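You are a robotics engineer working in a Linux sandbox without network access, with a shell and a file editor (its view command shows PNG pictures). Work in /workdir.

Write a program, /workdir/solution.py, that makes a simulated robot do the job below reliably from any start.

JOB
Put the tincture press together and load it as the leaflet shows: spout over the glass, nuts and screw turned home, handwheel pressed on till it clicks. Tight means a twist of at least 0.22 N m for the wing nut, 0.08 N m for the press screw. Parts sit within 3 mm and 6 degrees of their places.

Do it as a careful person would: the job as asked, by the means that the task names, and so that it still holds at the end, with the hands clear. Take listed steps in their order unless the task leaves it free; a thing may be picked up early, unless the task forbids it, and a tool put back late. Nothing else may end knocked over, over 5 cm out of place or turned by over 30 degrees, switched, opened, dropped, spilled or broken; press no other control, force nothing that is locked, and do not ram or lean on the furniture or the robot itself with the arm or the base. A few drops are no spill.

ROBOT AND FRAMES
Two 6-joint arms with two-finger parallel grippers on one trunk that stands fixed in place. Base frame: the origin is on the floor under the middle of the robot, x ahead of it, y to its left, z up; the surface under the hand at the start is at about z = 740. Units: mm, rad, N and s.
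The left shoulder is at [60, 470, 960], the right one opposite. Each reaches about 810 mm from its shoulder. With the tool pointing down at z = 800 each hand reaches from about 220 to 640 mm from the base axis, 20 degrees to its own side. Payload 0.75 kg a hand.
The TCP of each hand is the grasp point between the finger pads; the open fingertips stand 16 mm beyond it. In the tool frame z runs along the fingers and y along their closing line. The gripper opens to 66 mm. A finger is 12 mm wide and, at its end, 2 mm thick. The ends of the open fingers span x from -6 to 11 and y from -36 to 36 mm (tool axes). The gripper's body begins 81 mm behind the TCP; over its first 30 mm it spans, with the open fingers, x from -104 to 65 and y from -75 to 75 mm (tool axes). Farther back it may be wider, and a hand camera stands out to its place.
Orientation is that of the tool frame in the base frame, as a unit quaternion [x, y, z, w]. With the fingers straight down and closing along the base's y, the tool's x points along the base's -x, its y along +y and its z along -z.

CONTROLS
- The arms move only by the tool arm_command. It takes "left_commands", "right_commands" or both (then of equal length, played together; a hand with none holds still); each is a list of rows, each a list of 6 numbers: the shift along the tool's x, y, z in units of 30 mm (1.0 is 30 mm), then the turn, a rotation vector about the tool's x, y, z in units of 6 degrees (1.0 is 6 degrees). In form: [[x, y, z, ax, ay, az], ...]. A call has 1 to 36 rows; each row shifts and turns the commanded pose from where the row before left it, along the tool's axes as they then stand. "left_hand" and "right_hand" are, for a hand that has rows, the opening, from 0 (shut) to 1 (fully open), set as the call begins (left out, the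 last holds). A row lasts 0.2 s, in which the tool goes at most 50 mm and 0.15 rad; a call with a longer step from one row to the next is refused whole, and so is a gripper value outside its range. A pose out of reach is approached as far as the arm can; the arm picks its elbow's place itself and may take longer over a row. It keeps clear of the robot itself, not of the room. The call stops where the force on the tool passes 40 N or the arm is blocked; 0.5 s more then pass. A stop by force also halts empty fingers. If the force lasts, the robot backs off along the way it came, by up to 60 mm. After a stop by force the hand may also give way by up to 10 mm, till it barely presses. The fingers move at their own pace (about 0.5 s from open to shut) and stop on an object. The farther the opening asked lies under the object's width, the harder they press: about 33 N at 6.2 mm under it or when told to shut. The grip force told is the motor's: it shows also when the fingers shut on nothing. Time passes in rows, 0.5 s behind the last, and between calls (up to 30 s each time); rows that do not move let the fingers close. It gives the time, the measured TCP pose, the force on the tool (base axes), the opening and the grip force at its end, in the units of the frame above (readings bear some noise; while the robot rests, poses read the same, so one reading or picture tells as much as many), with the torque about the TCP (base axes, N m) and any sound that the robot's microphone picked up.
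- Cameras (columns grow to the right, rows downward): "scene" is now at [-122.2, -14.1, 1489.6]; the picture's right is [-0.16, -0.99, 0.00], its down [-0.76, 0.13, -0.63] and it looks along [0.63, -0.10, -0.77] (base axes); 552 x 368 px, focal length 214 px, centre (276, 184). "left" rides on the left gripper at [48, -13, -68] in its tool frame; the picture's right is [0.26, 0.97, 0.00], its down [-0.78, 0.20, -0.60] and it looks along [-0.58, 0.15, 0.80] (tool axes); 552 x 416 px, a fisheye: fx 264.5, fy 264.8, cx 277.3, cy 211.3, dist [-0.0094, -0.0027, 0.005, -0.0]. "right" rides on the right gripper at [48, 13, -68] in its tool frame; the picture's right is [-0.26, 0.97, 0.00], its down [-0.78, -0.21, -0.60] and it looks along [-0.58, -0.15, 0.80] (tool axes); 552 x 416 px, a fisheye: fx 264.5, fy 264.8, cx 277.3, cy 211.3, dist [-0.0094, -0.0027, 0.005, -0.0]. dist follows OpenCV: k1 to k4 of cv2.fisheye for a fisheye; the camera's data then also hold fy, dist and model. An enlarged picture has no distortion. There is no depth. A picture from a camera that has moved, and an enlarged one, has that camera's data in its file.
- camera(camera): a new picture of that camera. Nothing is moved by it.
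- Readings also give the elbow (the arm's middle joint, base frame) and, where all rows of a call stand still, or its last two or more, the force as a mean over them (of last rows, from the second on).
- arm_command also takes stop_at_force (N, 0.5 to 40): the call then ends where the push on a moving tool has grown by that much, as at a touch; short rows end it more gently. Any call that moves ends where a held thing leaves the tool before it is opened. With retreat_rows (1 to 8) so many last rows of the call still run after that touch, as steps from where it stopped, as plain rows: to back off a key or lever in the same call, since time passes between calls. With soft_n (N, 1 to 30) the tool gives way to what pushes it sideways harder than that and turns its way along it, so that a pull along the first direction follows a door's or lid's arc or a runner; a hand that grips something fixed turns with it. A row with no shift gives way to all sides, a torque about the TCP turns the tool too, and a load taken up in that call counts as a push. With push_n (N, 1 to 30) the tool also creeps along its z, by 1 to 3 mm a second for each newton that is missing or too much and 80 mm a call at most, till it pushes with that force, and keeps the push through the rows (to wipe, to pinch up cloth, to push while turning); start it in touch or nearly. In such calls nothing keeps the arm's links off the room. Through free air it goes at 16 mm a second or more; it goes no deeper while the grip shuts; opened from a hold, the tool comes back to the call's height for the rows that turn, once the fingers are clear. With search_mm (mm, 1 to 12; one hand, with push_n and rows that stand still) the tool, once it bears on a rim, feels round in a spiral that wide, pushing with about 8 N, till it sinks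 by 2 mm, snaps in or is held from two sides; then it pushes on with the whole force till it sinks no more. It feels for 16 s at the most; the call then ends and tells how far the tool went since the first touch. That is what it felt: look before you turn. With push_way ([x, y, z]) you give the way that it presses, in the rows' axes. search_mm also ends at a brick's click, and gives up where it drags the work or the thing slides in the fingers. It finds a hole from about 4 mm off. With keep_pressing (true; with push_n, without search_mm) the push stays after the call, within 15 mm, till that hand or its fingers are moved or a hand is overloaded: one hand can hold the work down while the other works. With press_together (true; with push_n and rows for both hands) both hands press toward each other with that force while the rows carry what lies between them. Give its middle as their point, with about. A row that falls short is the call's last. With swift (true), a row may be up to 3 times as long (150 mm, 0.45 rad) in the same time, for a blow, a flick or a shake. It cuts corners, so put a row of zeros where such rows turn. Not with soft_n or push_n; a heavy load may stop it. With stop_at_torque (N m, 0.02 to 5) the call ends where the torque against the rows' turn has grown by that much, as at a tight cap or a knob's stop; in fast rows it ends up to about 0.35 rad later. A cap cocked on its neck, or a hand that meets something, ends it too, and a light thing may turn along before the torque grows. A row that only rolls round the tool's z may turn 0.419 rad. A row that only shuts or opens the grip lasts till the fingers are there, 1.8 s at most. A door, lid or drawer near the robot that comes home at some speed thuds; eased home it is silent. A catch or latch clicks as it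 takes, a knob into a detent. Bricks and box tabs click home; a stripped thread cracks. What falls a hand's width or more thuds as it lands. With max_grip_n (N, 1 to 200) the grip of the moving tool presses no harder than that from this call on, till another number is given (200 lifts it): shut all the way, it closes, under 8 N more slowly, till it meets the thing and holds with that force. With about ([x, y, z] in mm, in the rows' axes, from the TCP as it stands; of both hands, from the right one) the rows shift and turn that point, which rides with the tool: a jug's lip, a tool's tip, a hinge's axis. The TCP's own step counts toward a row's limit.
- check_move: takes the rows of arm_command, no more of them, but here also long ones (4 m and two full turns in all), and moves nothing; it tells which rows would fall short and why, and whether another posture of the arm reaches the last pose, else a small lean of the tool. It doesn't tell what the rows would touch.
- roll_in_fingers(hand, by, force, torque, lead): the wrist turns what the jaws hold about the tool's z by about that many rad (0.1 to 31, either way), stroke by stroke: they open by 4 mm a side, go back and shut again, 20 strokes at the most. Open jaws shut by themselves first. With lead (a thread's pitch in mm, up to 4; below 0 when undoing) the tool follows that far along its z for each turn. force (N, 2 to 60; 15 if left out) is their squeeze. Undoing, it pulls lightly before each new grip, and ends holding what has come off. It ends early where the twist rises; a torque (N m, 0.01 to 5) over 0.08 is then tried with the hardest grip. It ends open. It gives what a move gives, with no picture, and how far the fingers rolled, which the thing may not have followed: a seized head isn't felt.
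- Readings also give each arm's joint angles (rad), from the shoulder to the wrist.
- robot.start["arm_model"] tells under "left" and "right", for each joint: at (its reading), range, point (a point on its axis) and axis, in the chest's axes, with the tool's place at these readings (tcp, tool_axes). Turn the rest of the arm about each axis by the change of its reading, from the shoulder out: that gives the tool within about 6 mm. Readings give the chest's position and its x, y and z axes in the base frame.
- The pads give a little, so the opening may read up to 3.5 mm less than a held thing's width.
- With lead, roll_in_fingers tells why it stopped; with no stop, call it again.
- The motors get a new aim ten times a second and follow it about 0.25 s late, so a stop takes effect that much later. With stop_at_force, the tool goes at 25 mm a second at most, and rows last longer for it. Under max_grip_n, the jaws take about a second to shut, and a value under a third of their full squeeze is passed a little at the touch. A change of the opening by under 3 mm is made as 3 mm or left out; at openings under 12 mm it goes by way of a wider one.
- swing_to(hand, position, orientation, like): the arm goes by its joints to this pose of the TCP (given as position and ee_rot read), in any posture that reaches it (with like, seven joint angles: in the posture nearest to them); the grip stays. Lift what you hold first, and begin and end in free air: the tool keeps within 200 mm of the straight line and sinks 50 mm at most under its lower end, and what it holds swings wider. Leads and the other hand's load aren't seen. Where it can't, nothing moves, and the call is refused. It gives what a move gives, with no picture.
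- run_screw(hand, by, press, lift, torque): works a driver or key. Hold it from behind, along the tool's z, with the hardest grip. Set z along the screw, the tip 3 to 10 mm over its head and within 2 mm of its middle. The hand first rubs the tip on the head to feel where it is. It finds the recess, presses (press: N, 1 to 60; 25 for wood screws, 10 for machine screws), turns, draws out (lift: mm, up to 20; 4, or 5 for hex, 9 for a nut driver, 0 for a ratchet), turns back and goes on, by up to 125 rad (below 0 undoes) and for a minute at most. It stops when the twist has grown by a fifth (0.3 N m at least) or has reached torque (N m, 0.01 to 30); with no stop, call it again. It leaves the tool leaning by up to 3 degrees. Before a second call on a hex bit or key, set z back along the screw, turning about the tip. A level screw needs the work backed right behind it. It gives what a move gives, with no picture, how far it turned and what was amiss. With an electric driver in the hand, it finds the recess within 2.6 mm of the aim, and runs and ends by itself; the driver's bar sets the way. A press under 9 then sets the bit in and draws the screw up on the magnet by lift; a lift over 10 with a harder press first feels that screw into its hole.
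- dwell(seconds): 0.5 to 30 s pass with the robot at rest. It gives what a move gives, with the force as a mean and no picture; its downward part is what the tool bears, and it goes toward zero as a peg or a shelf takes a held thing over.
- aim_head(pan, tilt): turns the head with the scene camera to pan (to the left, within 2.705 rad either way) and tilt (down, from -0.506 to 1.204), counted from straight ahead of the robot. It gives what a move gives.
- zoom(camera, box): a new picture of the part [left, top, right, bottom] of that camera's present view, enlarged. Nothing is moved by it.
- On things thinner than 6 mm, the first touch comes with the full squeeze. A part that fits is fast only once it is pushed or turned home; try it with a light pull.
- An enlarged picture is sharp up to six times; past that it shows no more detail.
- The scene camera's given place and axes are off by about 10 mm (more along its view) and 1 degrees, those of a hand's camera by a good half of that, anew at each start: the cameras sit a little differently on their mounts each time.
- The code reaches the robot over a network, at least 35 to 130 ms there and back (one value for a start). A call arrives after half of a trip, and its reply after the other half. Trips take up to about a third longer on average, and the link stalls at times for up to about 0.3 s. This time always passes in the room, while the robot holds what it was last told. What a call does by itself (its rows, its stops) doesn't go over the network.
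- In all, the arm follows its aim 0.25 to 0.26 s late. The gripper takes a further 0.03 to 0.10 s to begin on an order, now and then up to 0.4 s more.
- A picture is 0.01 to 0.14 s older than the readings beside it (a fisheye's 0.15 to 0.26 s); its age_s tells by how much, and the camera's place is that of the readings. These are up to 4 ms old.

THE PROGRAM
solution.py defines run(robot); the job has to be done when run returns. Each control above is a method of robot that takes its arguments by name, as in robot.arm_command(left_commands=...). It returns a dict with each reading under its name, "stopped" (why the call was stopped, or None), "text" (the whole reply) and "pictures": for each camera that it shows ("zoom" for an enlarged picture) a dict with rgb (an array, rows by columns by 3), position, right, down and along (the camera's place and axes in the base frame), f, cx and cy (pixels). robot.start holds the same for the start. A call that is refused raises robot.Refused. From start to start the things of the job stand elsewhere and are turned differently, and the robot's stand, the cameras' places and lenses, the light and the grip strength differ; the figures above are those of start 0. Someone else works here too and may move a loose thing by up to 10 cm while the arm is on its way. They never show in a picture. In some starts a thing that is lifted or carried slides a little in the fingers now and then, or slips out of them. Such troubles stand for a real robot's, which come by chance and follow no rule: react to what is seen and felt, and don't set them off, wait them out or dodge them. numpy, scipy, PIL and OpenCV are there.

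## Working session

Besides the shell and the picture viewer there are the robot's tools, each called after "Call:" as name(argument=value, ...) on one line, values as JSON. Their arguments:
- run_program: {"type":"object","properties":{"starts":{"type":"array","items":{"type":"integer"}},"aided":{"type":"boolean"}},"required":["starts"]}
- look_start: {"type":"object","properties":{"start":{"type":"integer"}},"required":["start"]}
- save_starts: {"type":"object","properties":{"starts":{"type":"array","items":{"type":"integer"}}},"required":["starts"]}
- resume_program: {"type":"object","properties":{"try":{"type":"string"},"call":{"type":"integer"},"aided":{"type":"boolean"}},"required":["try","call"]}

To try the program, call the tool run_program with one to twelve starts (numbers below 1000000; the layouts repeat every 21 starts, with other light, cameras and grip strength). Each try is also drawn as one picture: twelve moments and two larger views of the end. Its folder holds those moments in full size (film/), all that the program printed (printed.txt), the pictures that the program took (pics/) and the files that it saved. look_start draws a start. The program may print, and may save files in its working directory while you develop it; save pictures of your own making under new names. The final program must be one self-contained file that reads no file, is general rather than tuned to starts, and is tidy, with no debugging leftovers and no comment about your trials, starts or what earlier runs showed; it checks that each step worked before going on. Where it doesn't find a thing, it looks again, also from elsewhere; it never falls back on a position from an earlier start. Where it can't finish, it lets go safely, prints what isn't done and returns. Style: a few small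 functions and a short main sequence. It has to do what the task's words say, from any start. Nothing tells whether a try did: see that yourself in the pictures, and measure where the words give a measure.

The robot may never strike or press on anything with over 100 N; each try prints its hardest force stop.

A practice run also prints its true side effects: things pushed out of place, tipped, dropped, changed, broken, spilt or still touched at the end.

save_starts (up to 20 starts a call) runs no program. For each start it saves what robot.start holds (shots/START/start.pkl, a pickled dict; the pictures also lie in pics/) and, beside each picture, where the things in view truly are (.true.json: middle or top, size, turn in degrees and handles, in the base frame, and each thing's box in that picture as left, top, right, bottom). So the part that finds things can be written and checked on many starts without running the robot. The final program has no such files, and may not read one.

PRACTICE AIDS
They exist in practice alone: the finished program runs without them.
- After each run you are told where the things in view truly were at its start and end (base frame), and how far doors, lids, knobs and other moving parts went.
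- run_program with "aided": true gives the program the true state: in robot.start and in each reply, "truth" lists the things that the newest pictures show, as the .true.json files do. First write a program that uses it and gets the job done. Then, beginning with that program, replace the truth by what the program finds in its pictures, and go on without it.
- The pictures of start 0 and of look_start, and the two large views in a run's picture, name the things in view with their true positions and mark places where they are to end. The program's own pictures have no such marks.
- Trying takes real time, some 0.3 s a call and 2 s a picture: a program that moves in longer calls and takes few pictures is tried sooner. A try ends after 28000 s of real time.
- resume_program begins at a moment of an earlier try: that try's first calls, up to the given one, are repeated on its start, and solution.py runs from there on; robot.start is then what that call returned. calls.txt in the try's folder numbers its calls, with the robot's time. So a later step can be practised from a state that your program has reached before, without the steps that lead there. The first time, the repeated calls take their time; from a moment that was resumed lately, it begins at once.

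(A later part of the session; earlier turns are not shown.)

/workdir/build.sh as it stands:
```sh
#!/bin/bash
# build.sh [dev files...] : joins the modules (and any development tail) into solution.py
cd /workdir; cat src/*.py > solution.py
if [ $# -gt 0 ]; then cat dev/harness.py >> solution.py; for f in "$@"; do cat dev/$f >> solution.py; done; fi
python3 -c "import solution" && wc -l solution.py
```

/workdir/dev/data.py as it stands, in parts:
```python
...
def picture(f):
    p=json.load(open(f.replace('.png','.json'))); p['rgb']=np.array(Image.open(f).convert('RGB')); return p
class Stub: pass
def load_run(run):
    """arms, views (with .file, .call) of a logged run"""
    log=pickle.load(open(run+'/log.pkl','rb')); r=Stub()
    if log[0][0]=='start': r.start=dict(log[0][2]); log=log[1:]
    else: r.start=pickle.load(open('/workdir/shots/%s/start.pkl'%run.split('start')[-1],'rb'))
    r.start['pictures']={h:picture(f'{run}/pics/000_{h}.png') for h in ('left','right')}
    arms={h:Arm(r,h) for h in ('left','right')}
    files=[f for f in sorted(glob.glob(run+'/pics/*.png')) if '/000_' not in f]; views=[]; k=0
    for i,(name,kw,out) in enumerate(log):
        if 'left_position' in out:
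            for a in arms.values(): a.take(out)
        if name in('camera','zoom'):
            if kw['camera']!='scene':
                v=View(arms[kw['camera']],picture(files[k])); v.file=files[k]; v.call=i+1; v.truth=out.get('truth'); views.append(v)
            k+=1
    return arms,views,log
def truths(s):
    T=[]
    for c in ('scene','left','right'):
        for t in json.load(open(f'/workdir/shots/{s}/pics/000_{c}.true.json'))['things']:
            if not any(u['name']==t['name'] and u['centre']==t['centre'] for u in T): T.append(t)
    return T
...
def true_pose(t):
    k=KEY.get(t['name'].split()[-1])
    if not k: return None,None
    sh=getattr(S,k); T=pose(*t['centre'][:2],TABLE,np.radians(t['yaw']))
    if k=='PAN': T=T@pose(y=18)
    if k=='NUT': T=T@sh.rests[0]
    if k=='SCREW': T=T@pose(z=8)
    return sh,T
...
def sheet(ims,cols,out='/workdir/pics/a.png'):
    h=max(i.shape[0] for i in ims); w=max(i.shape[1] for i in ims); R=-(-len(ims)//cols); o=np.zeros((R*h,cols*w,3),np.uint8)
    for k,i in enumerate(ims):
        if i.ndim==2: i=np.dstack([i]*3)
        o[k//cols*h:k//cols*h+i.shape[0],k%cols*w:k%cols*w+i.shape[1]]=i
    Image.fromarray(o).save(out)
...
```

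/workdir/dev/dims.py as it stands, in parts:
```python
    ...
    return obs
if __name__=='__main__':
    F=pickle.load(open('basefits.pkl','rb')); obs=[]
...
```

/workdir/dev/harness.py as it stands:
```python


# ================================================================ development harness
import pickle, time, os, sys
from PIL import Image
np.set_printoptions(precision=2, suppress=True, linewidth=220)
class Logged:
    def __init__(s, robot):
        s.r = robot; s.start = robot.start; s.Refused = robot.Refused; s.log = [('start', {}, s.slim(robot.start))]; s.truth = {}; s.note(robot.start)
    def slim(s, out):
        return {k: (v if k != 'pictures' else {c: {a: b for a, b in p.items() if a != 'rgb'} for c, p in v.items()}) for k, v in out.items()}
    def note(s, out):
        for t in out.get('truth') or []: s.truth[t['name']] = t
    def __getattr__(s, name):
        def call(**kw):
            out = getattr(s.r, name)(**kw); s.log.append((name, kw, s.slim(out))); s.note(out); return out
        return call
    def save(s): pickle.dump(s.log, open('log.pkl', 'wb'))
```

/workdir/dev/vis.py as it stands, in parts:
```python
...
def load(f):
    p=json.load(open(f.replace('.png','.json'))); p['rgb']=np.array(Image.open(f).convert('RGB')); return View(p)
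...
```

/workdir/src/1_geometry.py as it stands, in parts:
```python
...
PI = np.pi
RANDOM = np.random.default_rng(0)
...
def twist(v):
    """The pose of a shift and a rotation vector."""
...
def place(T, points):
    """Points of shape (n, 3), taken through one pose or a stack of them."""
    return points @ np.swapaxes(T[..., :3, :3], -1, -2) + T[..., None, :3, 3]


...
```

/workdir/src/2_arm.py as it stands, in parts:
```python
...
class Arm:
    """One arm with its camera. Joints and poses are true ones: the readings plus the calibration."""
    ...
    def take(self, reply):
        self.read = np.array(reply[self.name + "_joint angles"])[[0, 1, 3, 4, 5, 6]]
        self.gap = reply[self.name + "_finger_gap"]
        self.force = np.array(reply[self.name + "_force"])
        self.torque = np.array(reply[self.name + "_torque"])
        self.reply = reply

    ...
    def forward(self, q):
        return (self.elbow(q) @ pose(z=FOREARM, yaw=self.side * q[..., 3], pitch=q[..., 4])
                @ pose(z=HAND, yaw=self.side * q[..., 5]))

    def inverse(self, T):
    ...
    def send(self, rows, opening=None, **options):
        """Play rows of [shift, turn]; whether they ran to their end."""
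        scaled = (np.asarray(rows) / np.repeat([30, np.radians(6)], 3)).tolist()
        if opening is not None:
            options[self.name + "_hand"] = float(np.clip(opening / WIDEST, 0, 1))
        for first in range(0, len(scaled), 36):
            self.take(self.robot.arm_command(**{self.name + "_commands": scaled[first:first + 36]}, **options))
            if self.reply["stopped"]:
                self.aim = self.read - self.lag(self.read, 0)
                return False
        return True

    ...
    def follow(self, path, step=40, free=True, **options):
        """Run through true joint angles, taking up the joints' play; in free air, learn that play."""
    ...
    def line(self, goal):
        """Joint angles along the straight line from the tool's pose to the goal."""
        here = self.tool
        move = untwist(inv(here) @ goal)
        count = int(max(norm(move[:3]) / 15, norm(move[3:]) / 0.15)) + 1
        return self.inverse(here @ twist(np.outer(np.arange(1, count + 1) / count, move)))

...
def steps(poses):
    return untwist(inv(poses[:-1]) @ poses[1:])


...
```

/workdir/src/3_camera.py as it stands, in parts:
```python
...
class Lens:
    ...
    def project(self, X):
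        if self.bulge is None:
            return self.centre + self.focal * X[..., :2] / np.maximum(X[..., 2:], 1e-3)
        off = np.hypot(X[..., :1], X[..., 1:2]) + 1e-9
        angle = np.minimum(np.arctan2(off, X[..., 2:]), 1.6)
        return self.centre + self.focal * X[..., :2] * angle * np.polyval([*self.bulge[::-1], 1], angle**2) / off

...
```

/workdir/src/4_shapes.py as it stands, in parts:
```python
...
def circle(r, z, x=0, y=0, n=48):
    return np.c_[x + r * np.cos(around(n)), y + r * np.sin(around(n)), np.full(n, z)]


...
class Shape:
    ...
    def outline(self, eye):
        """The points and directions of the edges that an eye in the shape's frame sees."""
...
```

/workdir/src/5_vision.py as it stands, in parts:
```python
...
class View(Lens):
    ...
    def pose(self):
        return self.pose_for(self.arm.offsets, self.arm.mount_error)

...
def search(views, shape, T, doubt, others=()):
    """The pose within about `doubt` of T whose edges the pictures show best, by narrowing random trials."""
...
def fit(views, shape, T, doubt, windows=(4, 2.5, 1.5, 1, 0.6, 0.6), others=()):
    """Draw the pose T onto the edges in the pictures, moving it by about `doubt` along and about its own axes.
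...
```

```bash
cd /workdir/dev && cat > t6.py <<'E'
from data import *
for s in (14,1,6,3):
    run=f'/workdir/runs/015_start{s}'; arms,views,log=load_run(run); notes,cal,bases=pickle.load(open(run+'/notes.pkl','rb'))
    E=np.array([n[3] for n in notes]); print(s,len(notes),'errs mm',np.sqrt((norm(E[...,:3],axis=2)**2).mean(0)),'max',norm(E[...,:3],axis=2).max(0),'deg',57.3*np.sqrt((norm(E[...,3:],axis=2)**2).mean(0)))
    print('  last',notes[-1][1],[ (n,np.array(o['right_joint angles']),o['right_position'],o.get('stopped')) for n,k,o in log[-2:] if 'right_position' in o])
    print('  base err',bases[0][:2,3]-[true_pose(t)[1] for t in truths(s) if 'base' in t['name']][0][:2,3], [np.degrees(c[0]).round(1) for c in cal])
    for name in {14:['dram glass'],3:['perforated sleeve']}.get(s,[]):
        last=None
        for i,(n,k,o) in enumerate(log):
            for t in o.get('truth') or []:
                if t['name']==name and t['centre']!=last: last=t['centre']; print('   ',i,last,[ (j,np.round(log[j][2]['left_position'])) for j in range(max(i-4,0),i) if 'left_position' in log[j][2]])
E
python3 t6.py
```

```text
14 14 errs mm [5.05 2.19 2.02 2.13] max [13.16  4.17  4.88  3.56] deg [0.7  0.46 0.37 0.41]
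  last crossbar [('arm_command', array([0.49, 0.76, 0.  , 0.61, 0.7 , 1.6 , 1.65]), [502.5, -90.6, 1041.4], None), ('arm_command', array([0.49, 0.73, 0.  , 0.72, 0.7 , 1.54, 3.05]), [500.4, -91.4, 1027.5], None)]
  base err [-4.9   1.21] [array([ 0.6, -0.2,  0.3, -1.9,  1.1,  0.5]), array([-1.1, -0.5,  0.3,  3.4,  1.3, -3.5])]
    0 [274.0, 582.0, 762.0] []
    46 [303.0, 594.0, 762.0] [(43, array([ 280.,  472., 1079.])), (45, array([ 280.,  472., 1079.]))]
    47 [338.0, 609.0, 762.0] [(43, array([ 280.,  472., 1079.])), (45, array([ 280.,  472., 1079.])), (46, array([337., 561., 806.]))]
1 24 errs mm [4.43 2.8  2.3  1.64] max [10.11  5.32  4.53  2.96] deg [1.   0.68 0.62 0.41]
  last holder [('arm_command', array([-0.02, -0.45,  0.  ,  1.94,  0.04,  1.66, -0.01]), [282.7, -465.4, 1081.0], None)]
  base err [ 1.22 -1.32] [array([-0.4,  0. ,  0.1,  0.7,  0.1, -2.2]), array([ 0.8,  0.3, -0.1, -2.3, -0.7, -0. ])]
6 18 errs mm [90.43 78.56 91.91 80.71] max [273.5  237.75 276.95 248.2 ] deg [27.26 21.61 27.73 21.82]
  last wing nut [('arm_command', array([ 0.8 ,  0.37,  0.  ,  1.17,  0.33,  2.19, -2.01]), [269.4, -180.6, 1070.1], None), ('arm_command', array([ 0.8 ,  0.37,  0.  ,  1.17,  0.33,  2.19, -1.99]), [269.2, -181.1, 1071.1], None)]
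  base err [-1.1  3.8] [array([-1. , -0.7,  0.8,  2.6,  0.1, -0.7]), array([ 1. , -0.2,  0.3, -1.1, -1.6,  4.5])]
3 20 errs mm [74.61 78.3  78.35 78.79] max [267.02 284.95 284.14 284.07] deg [39.12 43.03 44.   44.35]
  last press screw [('arm_command', array([ 1.36,  0.74,  0.  ,  1.03, -0.34,  1.89, -1.16]), [215.3, -50.9, 917.7], None), ('arm_command', array([ 1.42,  1.1 ,  0.  ,  0.46, -0.34,  2.19, -0.7 ]), [185.5, -2.8, 892.1], None)]
  base err [3.36 1.73] [array([ 0.3,  0.1, -0.1, -1.5, -0.5,  0.3]), array([ 1.3,  0.4, -0.4, -2.7, -1.8,  0.5])]
    0 [299.0, 442.0, 772.0] []
    81 [245.0, 410.0, 772.0] [(77, array([284., 431., 861.])), (78, array([283., 430., 860.])), (79, array([283., 432., 860.]))]
```

```bash
cd /workdir/dev && cat > t7.py <<'E'
from data import *
def aims(run):
    """per arm: list of (call, kw, aim path joints, read after)"""
    log=pickle.load(open(run+'/log.pkl','rb')); r=Stub(); r.start=dict(log[0][2]); r.start['pictures']={h:picture(f'{run}/pics/000_{h}.png') for h in ('left','right')}
    out={}
    for h in ('left','right'):
        a=Arm(r,h); T=a.forward(a.aim); L=[]
        for i,(n,k,o) in enumerate(log):
            if h+'_commands' in k:
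                P=[T]
                for row in k[h+'_commands']: P.append(P[-1]@twist(np.array(row)*np.repeat([30,np.radians(6)],3)))
                T=P[-1]; a.take(o); L.append((i,k,a.inverse(np.array(P)),a.read.copy(),o))
        out[h]=L
    return out
if __name__=='__main__':
  for s in (6,3):
    A=aims(f'/workdir/runs/015_start{s}')
    for h,L in A.items():
        for i,k,q,r,o in L:
            if abs(q[-1]-r).max()>0.1: print(s,h,i,len(q),'from',q[0],'to',q[-1],'got',r,'\n   min',q.min(0),'max',q.max(0),o['text'][:200]); break
  A=aims('/workdir/runs/015_start1')
  for i,k,q,r,o in A['left'][22:46]: print(i,len(q),'d aim',(1e3*(q[-1]-q[0])).round().astype(int),'read-aim',(1e3*(r-q[-1])).round().astype(int), q[-1].round(1) if len(q)>12 else '')
E
python3 t7.py
```

```text
6 left 130 37 from [0.29 0.14 2.54 1.15 0.85 2.56] to [ 0.29 -0.29  2.36  0.81  1.18 -0.74] got [ 0.29 -0.22  2.42  0.84  1.11  3.06] 
   min [ 0.29 -0.29  2.36  0.81  0.85 -0.74] max [0.29 0.14 2.54 1.15 1.18 3.1 ] time: 318.3
left_position: [248.6, 274.3, 939.2]
left_ee_rot: [0.933, 0.039, -0.114, 0.339]
left_force: [0.0, -1.0, -4.2]
left_torque: [-0.06, -0.1, 0.07]
left_finger_gap: 65.9
left_grasp_force: 0.1
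l
6 right 133 37 from [-0.01 -0.45  1.93  0.02  1.68 -0.08] to [ 0.89  0.56  1.79  0.1   1.53 -2.49] got [ 0.75  0.12  1.46  0.11  2.19 -2.07] 
   min [-0.01 -0.45  1.37  0.02  1.53 -2.49] max [ 0.89  0.56  1.93  0.13  2.27 -0.08] time: 334.2
left_position: [311.2, 380.8, 1117.5]
left_ee_rot: [0.777, 0.178, -0.037, 0.602]
left_force: [-3.4, -1.0, -1.4]
left_torque: [0.09, -0.04, -0.01]
left_finger_gap: 65.9
left_grasp_force: 0.
3 left 97 21 from [ 1.17  0.58  1.55 -0.12  1.53  1.44] to [-0.   -0.46  1.94  0.03  1.65 -0.01] got [ 1.16  0.4   1.1  -0.14  2.19  1.32] 
   min [-0.   -0.46  1.05 -0.15  1.53 -0.01] max [1.17 0.58 1.94 0.03 2.23 1.44] time: 248.0
left_position: [226.5, 142.8, 1064.6]
left_ee_rot: [-0.099, 0.955, 0.279, -0.024]
left_force: [-0.6, -0.6, -2.1]
left_torque: [-0.07, -0.05, 0.0]
left_finger_gap: 66.0
left_grasp_force: 0.
3 right 143 33 from [ 1.18  0.55  1.58 -0.05  0.99 -0.42] to [1.2  1.05 0.6  0.06 1.81 2.93] got [1.19 0.86 0.97 0.03 1.53 1.69] 
   min [ 1.18  0.53  0.6  -0.05  0.99 -0.42] max [1.2  1.05 1.58 0.06 1.81 2.93] time: 339.2
left_position: [246.1, 129.6, 1056.9]
left_ee_rot: [-0.117, 0.958, 0.259, -0.046]
left_force: [-2.3, 4.9, -1.4]
left_torque: [0.11, 0.02, -0.02]
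left_finger_gap: 66.0
left_grasp_force: 0.2
57 5 d aim [ 10  -1  12  12  -6 -16] read-aim [-4 38 -1 -3 11 -8] 
58 5 d aim [ 2 -1  4 -9 -2 19] read-aim [ -5  36   7   2   1 -11] 
60 29 d aim [ -565  -261   746  -161  -359 -2524] read-aim [ 5  5  1 -3  6 -8] [ 0.7  0.7  1.4 -0.3  1.3  0.2]
61 5 d aim [ 13   6 -16  11   8 -10] read-aim [-8  6 14 -2  5 -3] 
62 5 d aim [ 2  0 -1 -8 -6 11] read-aim [-10   8   8   3   9 -13] 
63 5 d aim [  2 -27  12  -1  -1   2] read-aim [ -9  35  -6   2  12 -13] 
65 34 d aim [-629  -61  109  991  -28 2489] read-aim [  8  27 -10 -14   9   6] [0.1 0.6 1.5 0.7 1.3 2.7]
66 5 d aim [ -4  23   6   6   8 -16] read-aim [  9   7  -9 -16   1  14] 
67 5 d aim [ -2 -25   1   4   2  -5] read-aim [  7  31 -10 -16   5  17] 
68 5 d aim [13 -1  1  2 -7 -4] read-aim [ -6  32 -11 -15   9  14] 
70 29 d aim [  736  -273   592 -1048  -111 -1634] read-aim [ -9   0  -4  -1  10 -14] [ 0.8  0.3  2.1 -0.3  1.2  1. ]
71 5 d aim [ -1   2 -18  -4   9   7] read-aim [ -8   3   9   0   7 -15] 
72 5 d aim [ 0  0 -3 -2 -6  5] read-aim [ -8   3   7  -1  14 -14] 
73 5 d aim [ 0  0  0  0 -2  2] read-aim [ -8   4   4   0  14 -11] 
75 19 d aim [ -896    90    77   599   -59 -2304] read-aim [ 10  -3  -9 -13  12  19] [-0.1  0.4  2.2  0.3  1.1 -1.3]
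76 5 d aim [-10  -2  14 -14  -5 -15] read-aim [ 10   1 -11  -9  14  15] 
77 5 d aim [ -1 -24   2  14  -1  -1] read-aim [ 10  16 -13  -9  15   9] 
78 5 d aim [ -1  26   2 -12  -1  20] read-aim [  9  -3 -13  -8  15  -1] 
80 36 d aim [ -37 -374  143  860 -754 2906] read-aim [  6  18 -11 -44   8  34] [-0.2  0.1  2.4  1.1  0.4  1.7]
81 5 d aim [ 18  -7  12  33   3 -46] read-aim [ -1  18 -14 -58   5  61] 
82 5 d aim [-17  -1   2  12   1 -12] read-aim [  9  15 -13 -56   9  59] 
83 5 d aim [ 13  17   0  11  -6 -12] read-aim [  0   1  -8 -61   6  64] 
85 20 d aim [  612   592  -948 -1679  1111  1155] read-aim [ -5   7  -4   2   3 -12] [ 0.5  0.7  1.4 -0.5  1.5  2.7]
86 6 d aim [  1 -34  11 -13  -7  17] read-aim [ -6  38 -15   3   6 -14] 
```

```bash
cd /workdir && cat > dev/x3.py <<'E'
def run(robot):
    robot = Logged(robot); a = Arm(robot, 'left'); out = []
    def to(qs, tail=1):
        qs = np.vstack([a.aim, qs]); a.aim = qs[-1]; a.send(np.vstack([steps(a.forward(qs)), np.zeros((tail, 6))])); return a.read.copy()
    for G in (pose(400, 330, 1020, 0.3, PI), pose(440, 150, 1000, 1.5, PI)):
        a.follow([a.inverse(G)]); c = a.aim.copy(); sgn = np.array([1, -1, 1, 1, 1, 1])
        seq = np.r_[np.arange(0, 30, 3), np.arange(30, -30, -3), np.arange(-30, 31, 3)] * 1e-3
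        out.append(('loop', np.array([[c + s * sgn, to([c + s * sgn])] for s in seq])))
        for amps in ([24, -21, 18, -15, 12, -9, 6, -3, 0], np.repeat([20, -16, 12, -8, 4, 0], 2), np.linspace(30, 0, 20) * (-1) ** np.arange(20)):
            r = []
            for k in range(8):
                t = c + RANDOM.normal(0, 0.008, 6); r.append([t, to(t + np.outer(amps, [0.5, -1, 0.9, 0.6, 0.6, 0.7]) * 1e-3)])
            out.append(('dither', np.array(r)))
    pickle.dump(out, open('out.pkl', 'wb'))
E
./build.sh x3.py
```

```text
850 solution.py
```

Call:
run_program(starts=[1], aided=true)

```text
start 1: the program ran to its end; ended at 277 s after 152 calls; force stops 0; side effects: none; picture: runs/016_start1/film.png
truly, at the start (base frame, mm): tincture press base middle [414.0, 47.0, 844.0], turned 14.0 degrees; dram glass middle [250.0, 37.0, 762.0], turned 69.0 degrees; spouted drip pan middle [472.0, 264.0, 749.0], turned 76.0 degrees; grooved drain disc middle [254.0, 373.0, 745.0], turned 108.0 degrees; perforated sleeve middle [469.0, 432.0, 772.0], turned -27.0 degrees; muslin herb bundle middle [236.0, 159.0, 760.0], turned -46.0 degrees; black press plate middle [233.0, -46.0, 757.0], turned 90.0 degrees; green crossbar middle [416.0, -110.0, 751.0], turned -3.0 degrees; wing nut middle [422.0, -377.0, 748.0], turned -97.0 degrees; wing nut middle [356.0, -332.0, 748.0], turned -26.0 degrees; press screw middle [441.0, -221.0, 803.0], turned -105.0 degrees; red handwheel middle [263.0, -190.0, 750.0], turned 160.0 degrees; press screw holder middle [441.0, -221.0, 760.0], turned -105.0 degrees
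truly, at the end (base frame, mm): tincture press base middle [414.0, 47.0, 844.0], turned 14.0 degrees; dram glass middle [250.0, 37.0, 762.0], turned 69.0 degrees; spouted drip pan middle [472.0, 264.0, 749.0], turned 76.0 degrees; grooved drain disc middle [254.0, 373.0, 745.0], turned 108.0 degrees; perforated sleeve middle [469.0, 432.0, 772.0], turned -27.0 degrees; muslin herb bundle middle [236.0, 159.0, 760.0], turned -46.0 degrees; black press plate middle [233.0, -46.0, 757.0], turned 90.0 degrees; green crossbar middle [416.0, -110.0, 751.0], turned -3.0 degrees; wing nut middle [422.0, -377.0, 748.0], turned -97.0 degrees; wing nut middle [356.0, -332.0, 748.0], turned -26.0 degrees; press screw middle [441.0, -221.0, 803.0], turned -105.0 degrees; red handwheel middle [263.0, -190.0, 750.0], turned 160.0 degrees; press screw holder middle [441.0, -221.0, 760.0], turned -105.0 degrees; tincture press leaflet middle [693.0, 343.0, 873.0], turned -90.0 degrees
```

```bash
cd /workdir/dev && cat > t8.py <<'E'
from data import *
out=pickle.load(open(sorted(glob.glob('/workdir/runs/*_start1/out.pkl'))[-1],'rb')); ims=[]
for n,d in out:
    if n=='dither': e=(d[:,1]-d[:,0])*1e3; print('mean',e.mean(0).round(1),'sd',e.std(0).round(1)); continue
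    for j in range(6):
        im=np.full((300,300,3),255,np.uint8); x=(d[:,0,j]-d[0,0,j])*1e3; y=(d[:,1,j]-d[:,0,j])*1e3
        for g in range(-30,31,10): cv2.line(im,(0,150-4*g),(300,150-4*g),(200,200,200) if g else (100,100,100))
        P=np.c_[150+4.5*x,150-4*y].astype(np.int32); cv2.polylines(im,[P],False,(0,0,255))
        for p in P: cv2.circle(im,tuple(p.tolist()),2,(255,0,0),-1)
        ims.append(im)
sheet(ims,6)
E
python3 t8.py
```

```text
mean [ 0.  10.7 14.1 -0.6 -2.9  0.3] sd [1.3 1.8 2.7 1.5 2.  1.6]
mean [-3.3 11.1 14.8 -1.5 -1.4 -2. ] sd [1.9 1.6 2.6 1.5 2.  1.2]
mean [-4.3 10.5 16.4  1.2 -5.2 -2. ] sd [1.3 1.  2.  0.5 3.6 2.3]
mean [-1.2 10.2 25.7 -1.7 -8.4 -1.4] sd [1.4 3.5 3.8 1.3 3.5 1.2]
mean [-3.1 16.1 22.4 -1.7 -8.9 -1. ] sd [1.4 3.  5.9 1.4 5.1 2.3]
mean [ -2.8  16.   26.3  -0.8 -10.9  -2.7] sd [1.1 2.4 2.2 1.5 2.9 1.9]
```

View /workdir/pics/a.png

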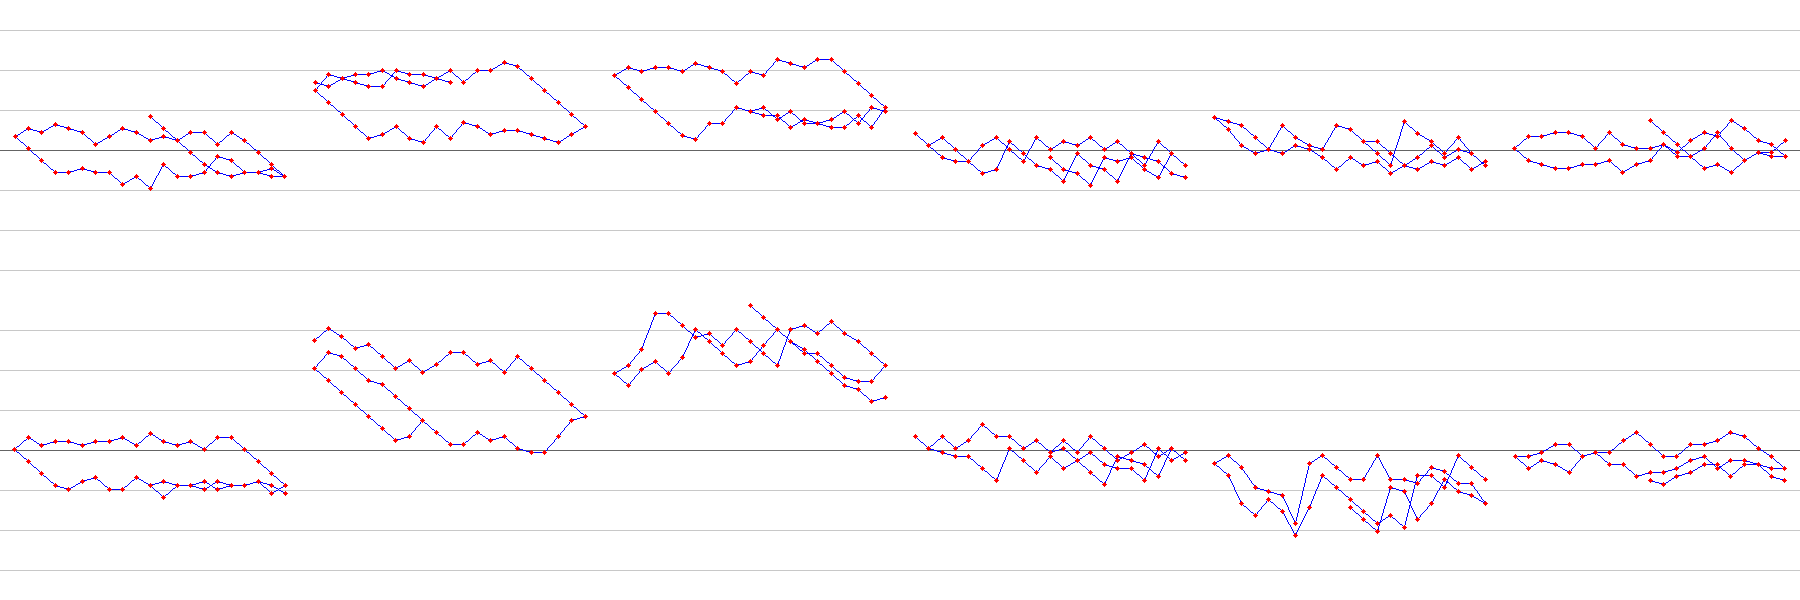

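```bash
cd /workdir/dev && cat > t9.py <<'E'
from data import *
out=pickle.load(open(sorted(glob.glob('/workdir/runs/*_start1/out.pkl'))[-1],'rb'))
r=Stub(); r.start=pickle.load(open('/workdir/shots/1/start.pkl','rb')); a=Arm(r,'left')
d=out[4][1]; A=a.forward(d[:,0]); R=a.forward(d[:,1]); print(d[0,0])
for i in range(8,51): print(i,(A[i,:3,3]-A[0,:3,3]).round(1),(R[i,:3,3]-A[i,:3,3]).round(1),((d[i,1]-d[i,0])*1e3).round().astype(int), int(1e3*(d[i,1]-d[i,0])[[1,2,4]].sum()))
E
python3 t9.py; cat /workdir/runs/016_start1/calls.txt | sed -n 5,8p | cut -c1-400
```

```text
[0.7  0.5  1.02 0.01 1.6  2.21]
8 [-18.9  -5.6   4.7] [  3.4   3.9 -16.7] [ -8  23  17  -7 -10  -4] 30
9 [-21.3  -6.2   5.3] [  3.6   3.8 -17.1] [-11  24  17   0 -11  -5] 30
10 [-23.7  -6.9   5.9] [  3.    3.8 -16.3] [ -9  20  21  -3 -13  -5] 28
11 [-21.3  -6.2   5.3] [  0.3   3.5 -15.7] [-6 17 24  0 -8 -2] 33
12 [-18.9  -5.6   4.7] [ -0.9   3.2 -15.2] [-3 14 27 -2 -8  0] 33
13 [-16.6  -4.9   4.1] [ -3.2   2.4 -14.3] [ 0 11 29  1 -5  3] 35
14 [-14.2  -4.3   3.5] [ -4.6   2.2 -13.7] [ 3  8 32 -1 -4  4] 36
15 [-11.8  -3.6   2.9] [ -3.4   1.7 -11.4] [ 3  5 29 -3 -8  2] 26
16 [-9.5 -2.9  2.3] [ -3.3   2.8 -10.5] [ 0  2 31  0 -7  1] 26
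17 [-7.1 -2.2  1.7] [ -4.2   1.4 -10.7] [ 2  3 30  3 -7  1] 26
18 [-4.7 -1.5  1.2] [ -2.8   1.9 -10.1] [ 1  7 21 -1 -1 -2] 27
19 [-2.4 -0.7  0.6] [-3.2  0.8 -9.5] [ 2  4 24  2 -7 -2] 21
20 [0. 0. 0.] [-4.   0.9 -8.9] [ 4  1 27 -1 -7  1] 21
21 [ 2.4  0.8 -0.6] [-4.3  2.3 -9.8] [ 1  1 30  2 -4  4] 27
22 [ 4.7  1.5 -1.2] [ -4.5   1.7 -10.1] [ 3  4 26  0 -1  2] 29
23 [ 7.1  2.3 -1.7] [ -4.8   1.7 -10.1] [ 2  2 29  3 -3 -1] 28
24 [ 9.4  3.1 -2.3] [ -2.3  -0.3 -10.2] [  2   3  28   3 -18  -1] 13
25 [11.8  3.9 -2.9] [-4.   0.9 -9.7] [  1   0  31   6 -11  -2] 20
26 [14.1  4.7 -3.5] [ -4.4   1.6 -10.1] [  2  -1  34   2 -10   1] 23
27 [16.4  5.6 -4. ] [ -4.3   2.1 -10.1] [ 2 -1 34  0 -9  1] 24
28 [18.8  6.4 -4.6] [-3.7  1.4 -9.5] [ 1  3 25  3 -4 -1] 24
29 [21.1  7.3 -5.2] [ -3.7   0.9 -10.3] [ 3  7 21  0 -1 -2] 27
30 [23.4  8.1 -5.7] [ -2.5   1.1 -10.2] [ 0  8 19  3 -3 -2] 24
31 [21.1  7.3 -5.2] [ -0.2   2.  -10.8] [-3 11 16  0 -6 -5] 21
32 [18.8  6.4 -4.6] [  1.5   2.8 -13.5] [ -6  14  20  -1 -13  -3] 21
33 [16.4  5.6 -4. ] [  2.8   4.  -15.6] [ -9  17  22  -2 -16  -4] 23
34 [14.1  4.7 -3.5] [  3.1   4.4 -16.2] [-10  20  19  -2 -12  -6] 27
35 [11.8  3.9 -2.9] [  2.7   4.1 -18.9] [ -8  23  23  -5 -15  -2] 31
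36 [ 9.4  3.1 -2.3] [  2.6   4.4 -18.9] [ -7  19  30  -8 -21  -1] 28
37 [ 7.1  2.3 -1.7] [  2.    4.7 -19.5] [-10  22  27   0 -14  -4] 35
38 [ 4.7  1.5 -1.2] [  1.6   5.8 -18. ] [-10  21  24  -3  -6  -4] 39
39 [ 2.4  0.8 -0.6] [  2.    4.3 -18.6] [-7 24 21 -6 -9 -7] 36
40 [0. 0. 0.] [  2.5   4.2 -18.9] [ -9  24  22  -2 -12  -6] 34
41 [-2.4 -0.7  0.6] [  2.3   4.4 -18.6] [ -8  21  26  -5 -15  -6] 32
42 [-4.7 -1.5  1.2] [  2.2   4.6 -18.7] [ -9  19  30  -3 -18  -5] 31
43 [-7.1 -2.2  1.7] [  2.2   4.1 -19.3] [ -9  22  27  -1 -16  -3] 33
44 [-9.5 -2.9  2.3] [  3.7   4.3 -17.7] [-10  20  25  -4 -19  -2] 26
45 [-11.8  -3.6   2.9] [  1.7   4.9 -18.2] [-8 23 22 -5 -6 -5] 39
46 [-14.2  -4.3   3.5] [  2.6   4.8 -18.7] [-9 26 19 -5 -6 -3] 39
47 [-16.6  -4.9   4.1] [  3.9   4.4 -17.4] [-9 25 16 -8 -9 -3] 32
48 [-18.9  -5.6   4.7] [  1.6   3.7 -18.4] [-8 28 15  0 -1 -4] 42
49 [-21.3  -6.2   5.3] [  3.2   3.6 -18.5] [-9 30 12 -3 -4 -7] 38
50 [-23.7  -6.9   5.9] [  3.9   3.8 -17.3] [-11  27  13  -1  -7  -8] 33
5 6.4 s arm_command
6 7.4 s arm_command
7 8.4 s arm_command
8 9.4 s arm_command
```

```bash
cd /workdir/dev && cat > t5.py <<'E'
from data import *
from dims import refine
def observations(k,runs=[f'015_start{s}' for s in (14,1,6,3)]):
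    sh=getattr(S,k); obs=[]
    for r in runs:
        run='/workdir/runs/'+r; arms,views,log=load_run(run); notes,cal,bases=pickle.load(open(run+'/notes.pkl','rb'))
        for a,(o,m) in zip(arms.values(),cal): a.offsets,a.mount_error=o,m
        V={v.call-1:v for v in views}
        for call,name,T0,e in notes:
            if norm(e[-1][:3])>10 or not(name==sh.name or (k=='HOLDER' and name=='press screw')): continue
            v=V[call]
            if k=='HOLDER' and name!='holder': T0=T0@pose(z=-8)
            d=np.array([6,6,3,.01,.01,0.05*(sh.turns>0)])
            if k=='NUT': d=np.array([6,3,6,.1,.1,.2])
            if k=='SCREW': d[3:5]=0.04
            T=search([v],sh,T0,d); T,sup=fit([v],sh,T,d,(2,1.5,1,.6,.6)); obs.append((v,T,sup,T0))
    return sh,obs
def crop(v,sh,T,size=300):
    uv=v.project(place(inv(v.pose)@T,sh.corners)); c=(uv.min(0)+uv.max(0))/2; h=np.ptp(uv,axis=0).max()/2+6; k=size/2/h
    im=cv2.warpAffine((255*v.rgb**.8).astype(np.uint8),np.array([[k,0,size/2-k*c[0]],[0,k,size/2-k*c[1]]]),(size,size),flags=cv2.INTER_CUBIC)
    for u in v.outline(sh,T)[1]: cv2.circle(im,tuple(np.round(((u-c)*k+size/2)*16).astype(int).tolist()),14,(255,0,255) if sh.colour!='red' else (0,255,255),-1,cv2.LINE_AA,4)
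    return im
if __name__=='__main__':
    ims=[]
    for k in sys.argv[1:]:
        sh,obs=observations(k); print(k,' '.join('%.2f/%+.1f'%(s,(T-T0)[2,3]) for v,T,s,T0 in obs))
        obs.sort(key=lambda o:-o[2]); ims+=[crop(v,sh,T) for v,T,s,_ in (obs*6)[:6]]
    sheet(ims,6)
E
python3 t5.py GLASS PAN DISC SLEEVE BUNDLE
```

```text
Traceback (most recent call last):
  File "/workdir/dev/t5.py", line 26, in <module>
    sh,obs=observations(k); print(k,' '.join('%.2f/%+.1f'%(s,(T-T0)[2,3]) for v,T,s,T0 in obs))
           ~~~~~~~~~~~~^^^
  File "/workdir/dev/t5.py", line 11, in observations
    v=V[call]
      ~^^^^^^
KeyError: 51
```

View /workdir/pics/a.png

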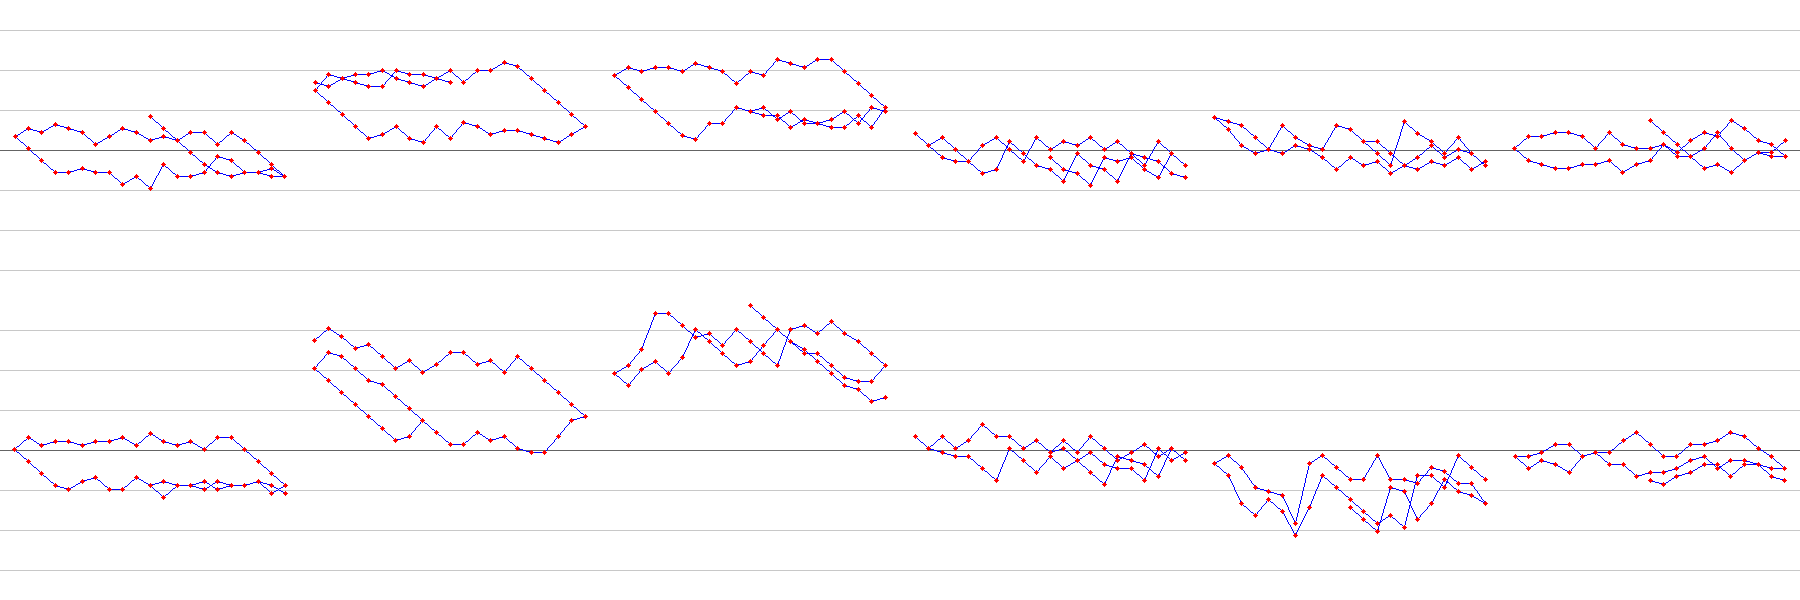

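```bash
cd /workdir/dev && sed -i 's/V={v.call-1:v/V={v.call:v/' t5.py && python3 t5.py GLASS PAN DISC SLEEVE BUNDLE && cp ../pics/a.png ../pics/b.png && python3 t5.py PLATE BAR NUT SCREW WHEEL HOLDER
```

```text
GLASS 0.09/+8.6 0.11/-4.2 0.52/+0.9 0.53/+0.7 0.48/-5.5 0.35/-1.3 0.48/-1.3 0.52/-1.4
PAN 0.84/+0.7 0.73/+0.7 0.84/-0.2 0.73/-0.5 0.89/+3.0 0.77/+0.6 0.88/-0.0 0.84/+0.7
DISC 0.92/+0.1 0.82/-0.4 0.80/-0.4 0.84/-1.0 0.88/+0.6 0.92/+3.9 0.86/-0.6 0.90/-0.8
SLEEVE 0.95/-0.7 0.85/-0.0 0.79/-1.9 0.79/-1.7 0.90/+2.0 0.72/+1.2 0.95/-0.5 0.20/-1.7
BUNDLE 0.33/+3.0 0.63/-1.8 0.61/-1.5 0.66/-1.3 0.73/+1.6 0.59/-0.1 0.69/-1.5 0.56/-2.4
PLATE 0.95/+0.2 0.96/-0.3 0.93/-0.6 0.82/-0.7 0.92/-0.7 0.85/-1.4 0.97/-1.6 0.88/-1.8
BAR 0.79/+0.6 0.96/+0.3 0.86/-0.4 0.90/-1.6 0.83/-0.5 0.91/-0.5 0.85/-0.1 0.94/+0.3
NUT 0.60/-3.2 0.85/-0.2 0.63/-2.5 0.81/+0.3 0.88/+4.1 0.79/+2.1 0.76/+2.7 0.81/+2.6 0.73/+0.7
SCREW 0.66/-2.8 0.55/-1.5
WHEEL 0.81/-1.3 0.92/-1.5
HOLDER 0.74/-2.3 0.85/-1.8 0.80/-3.3 0.78/-2.5
```

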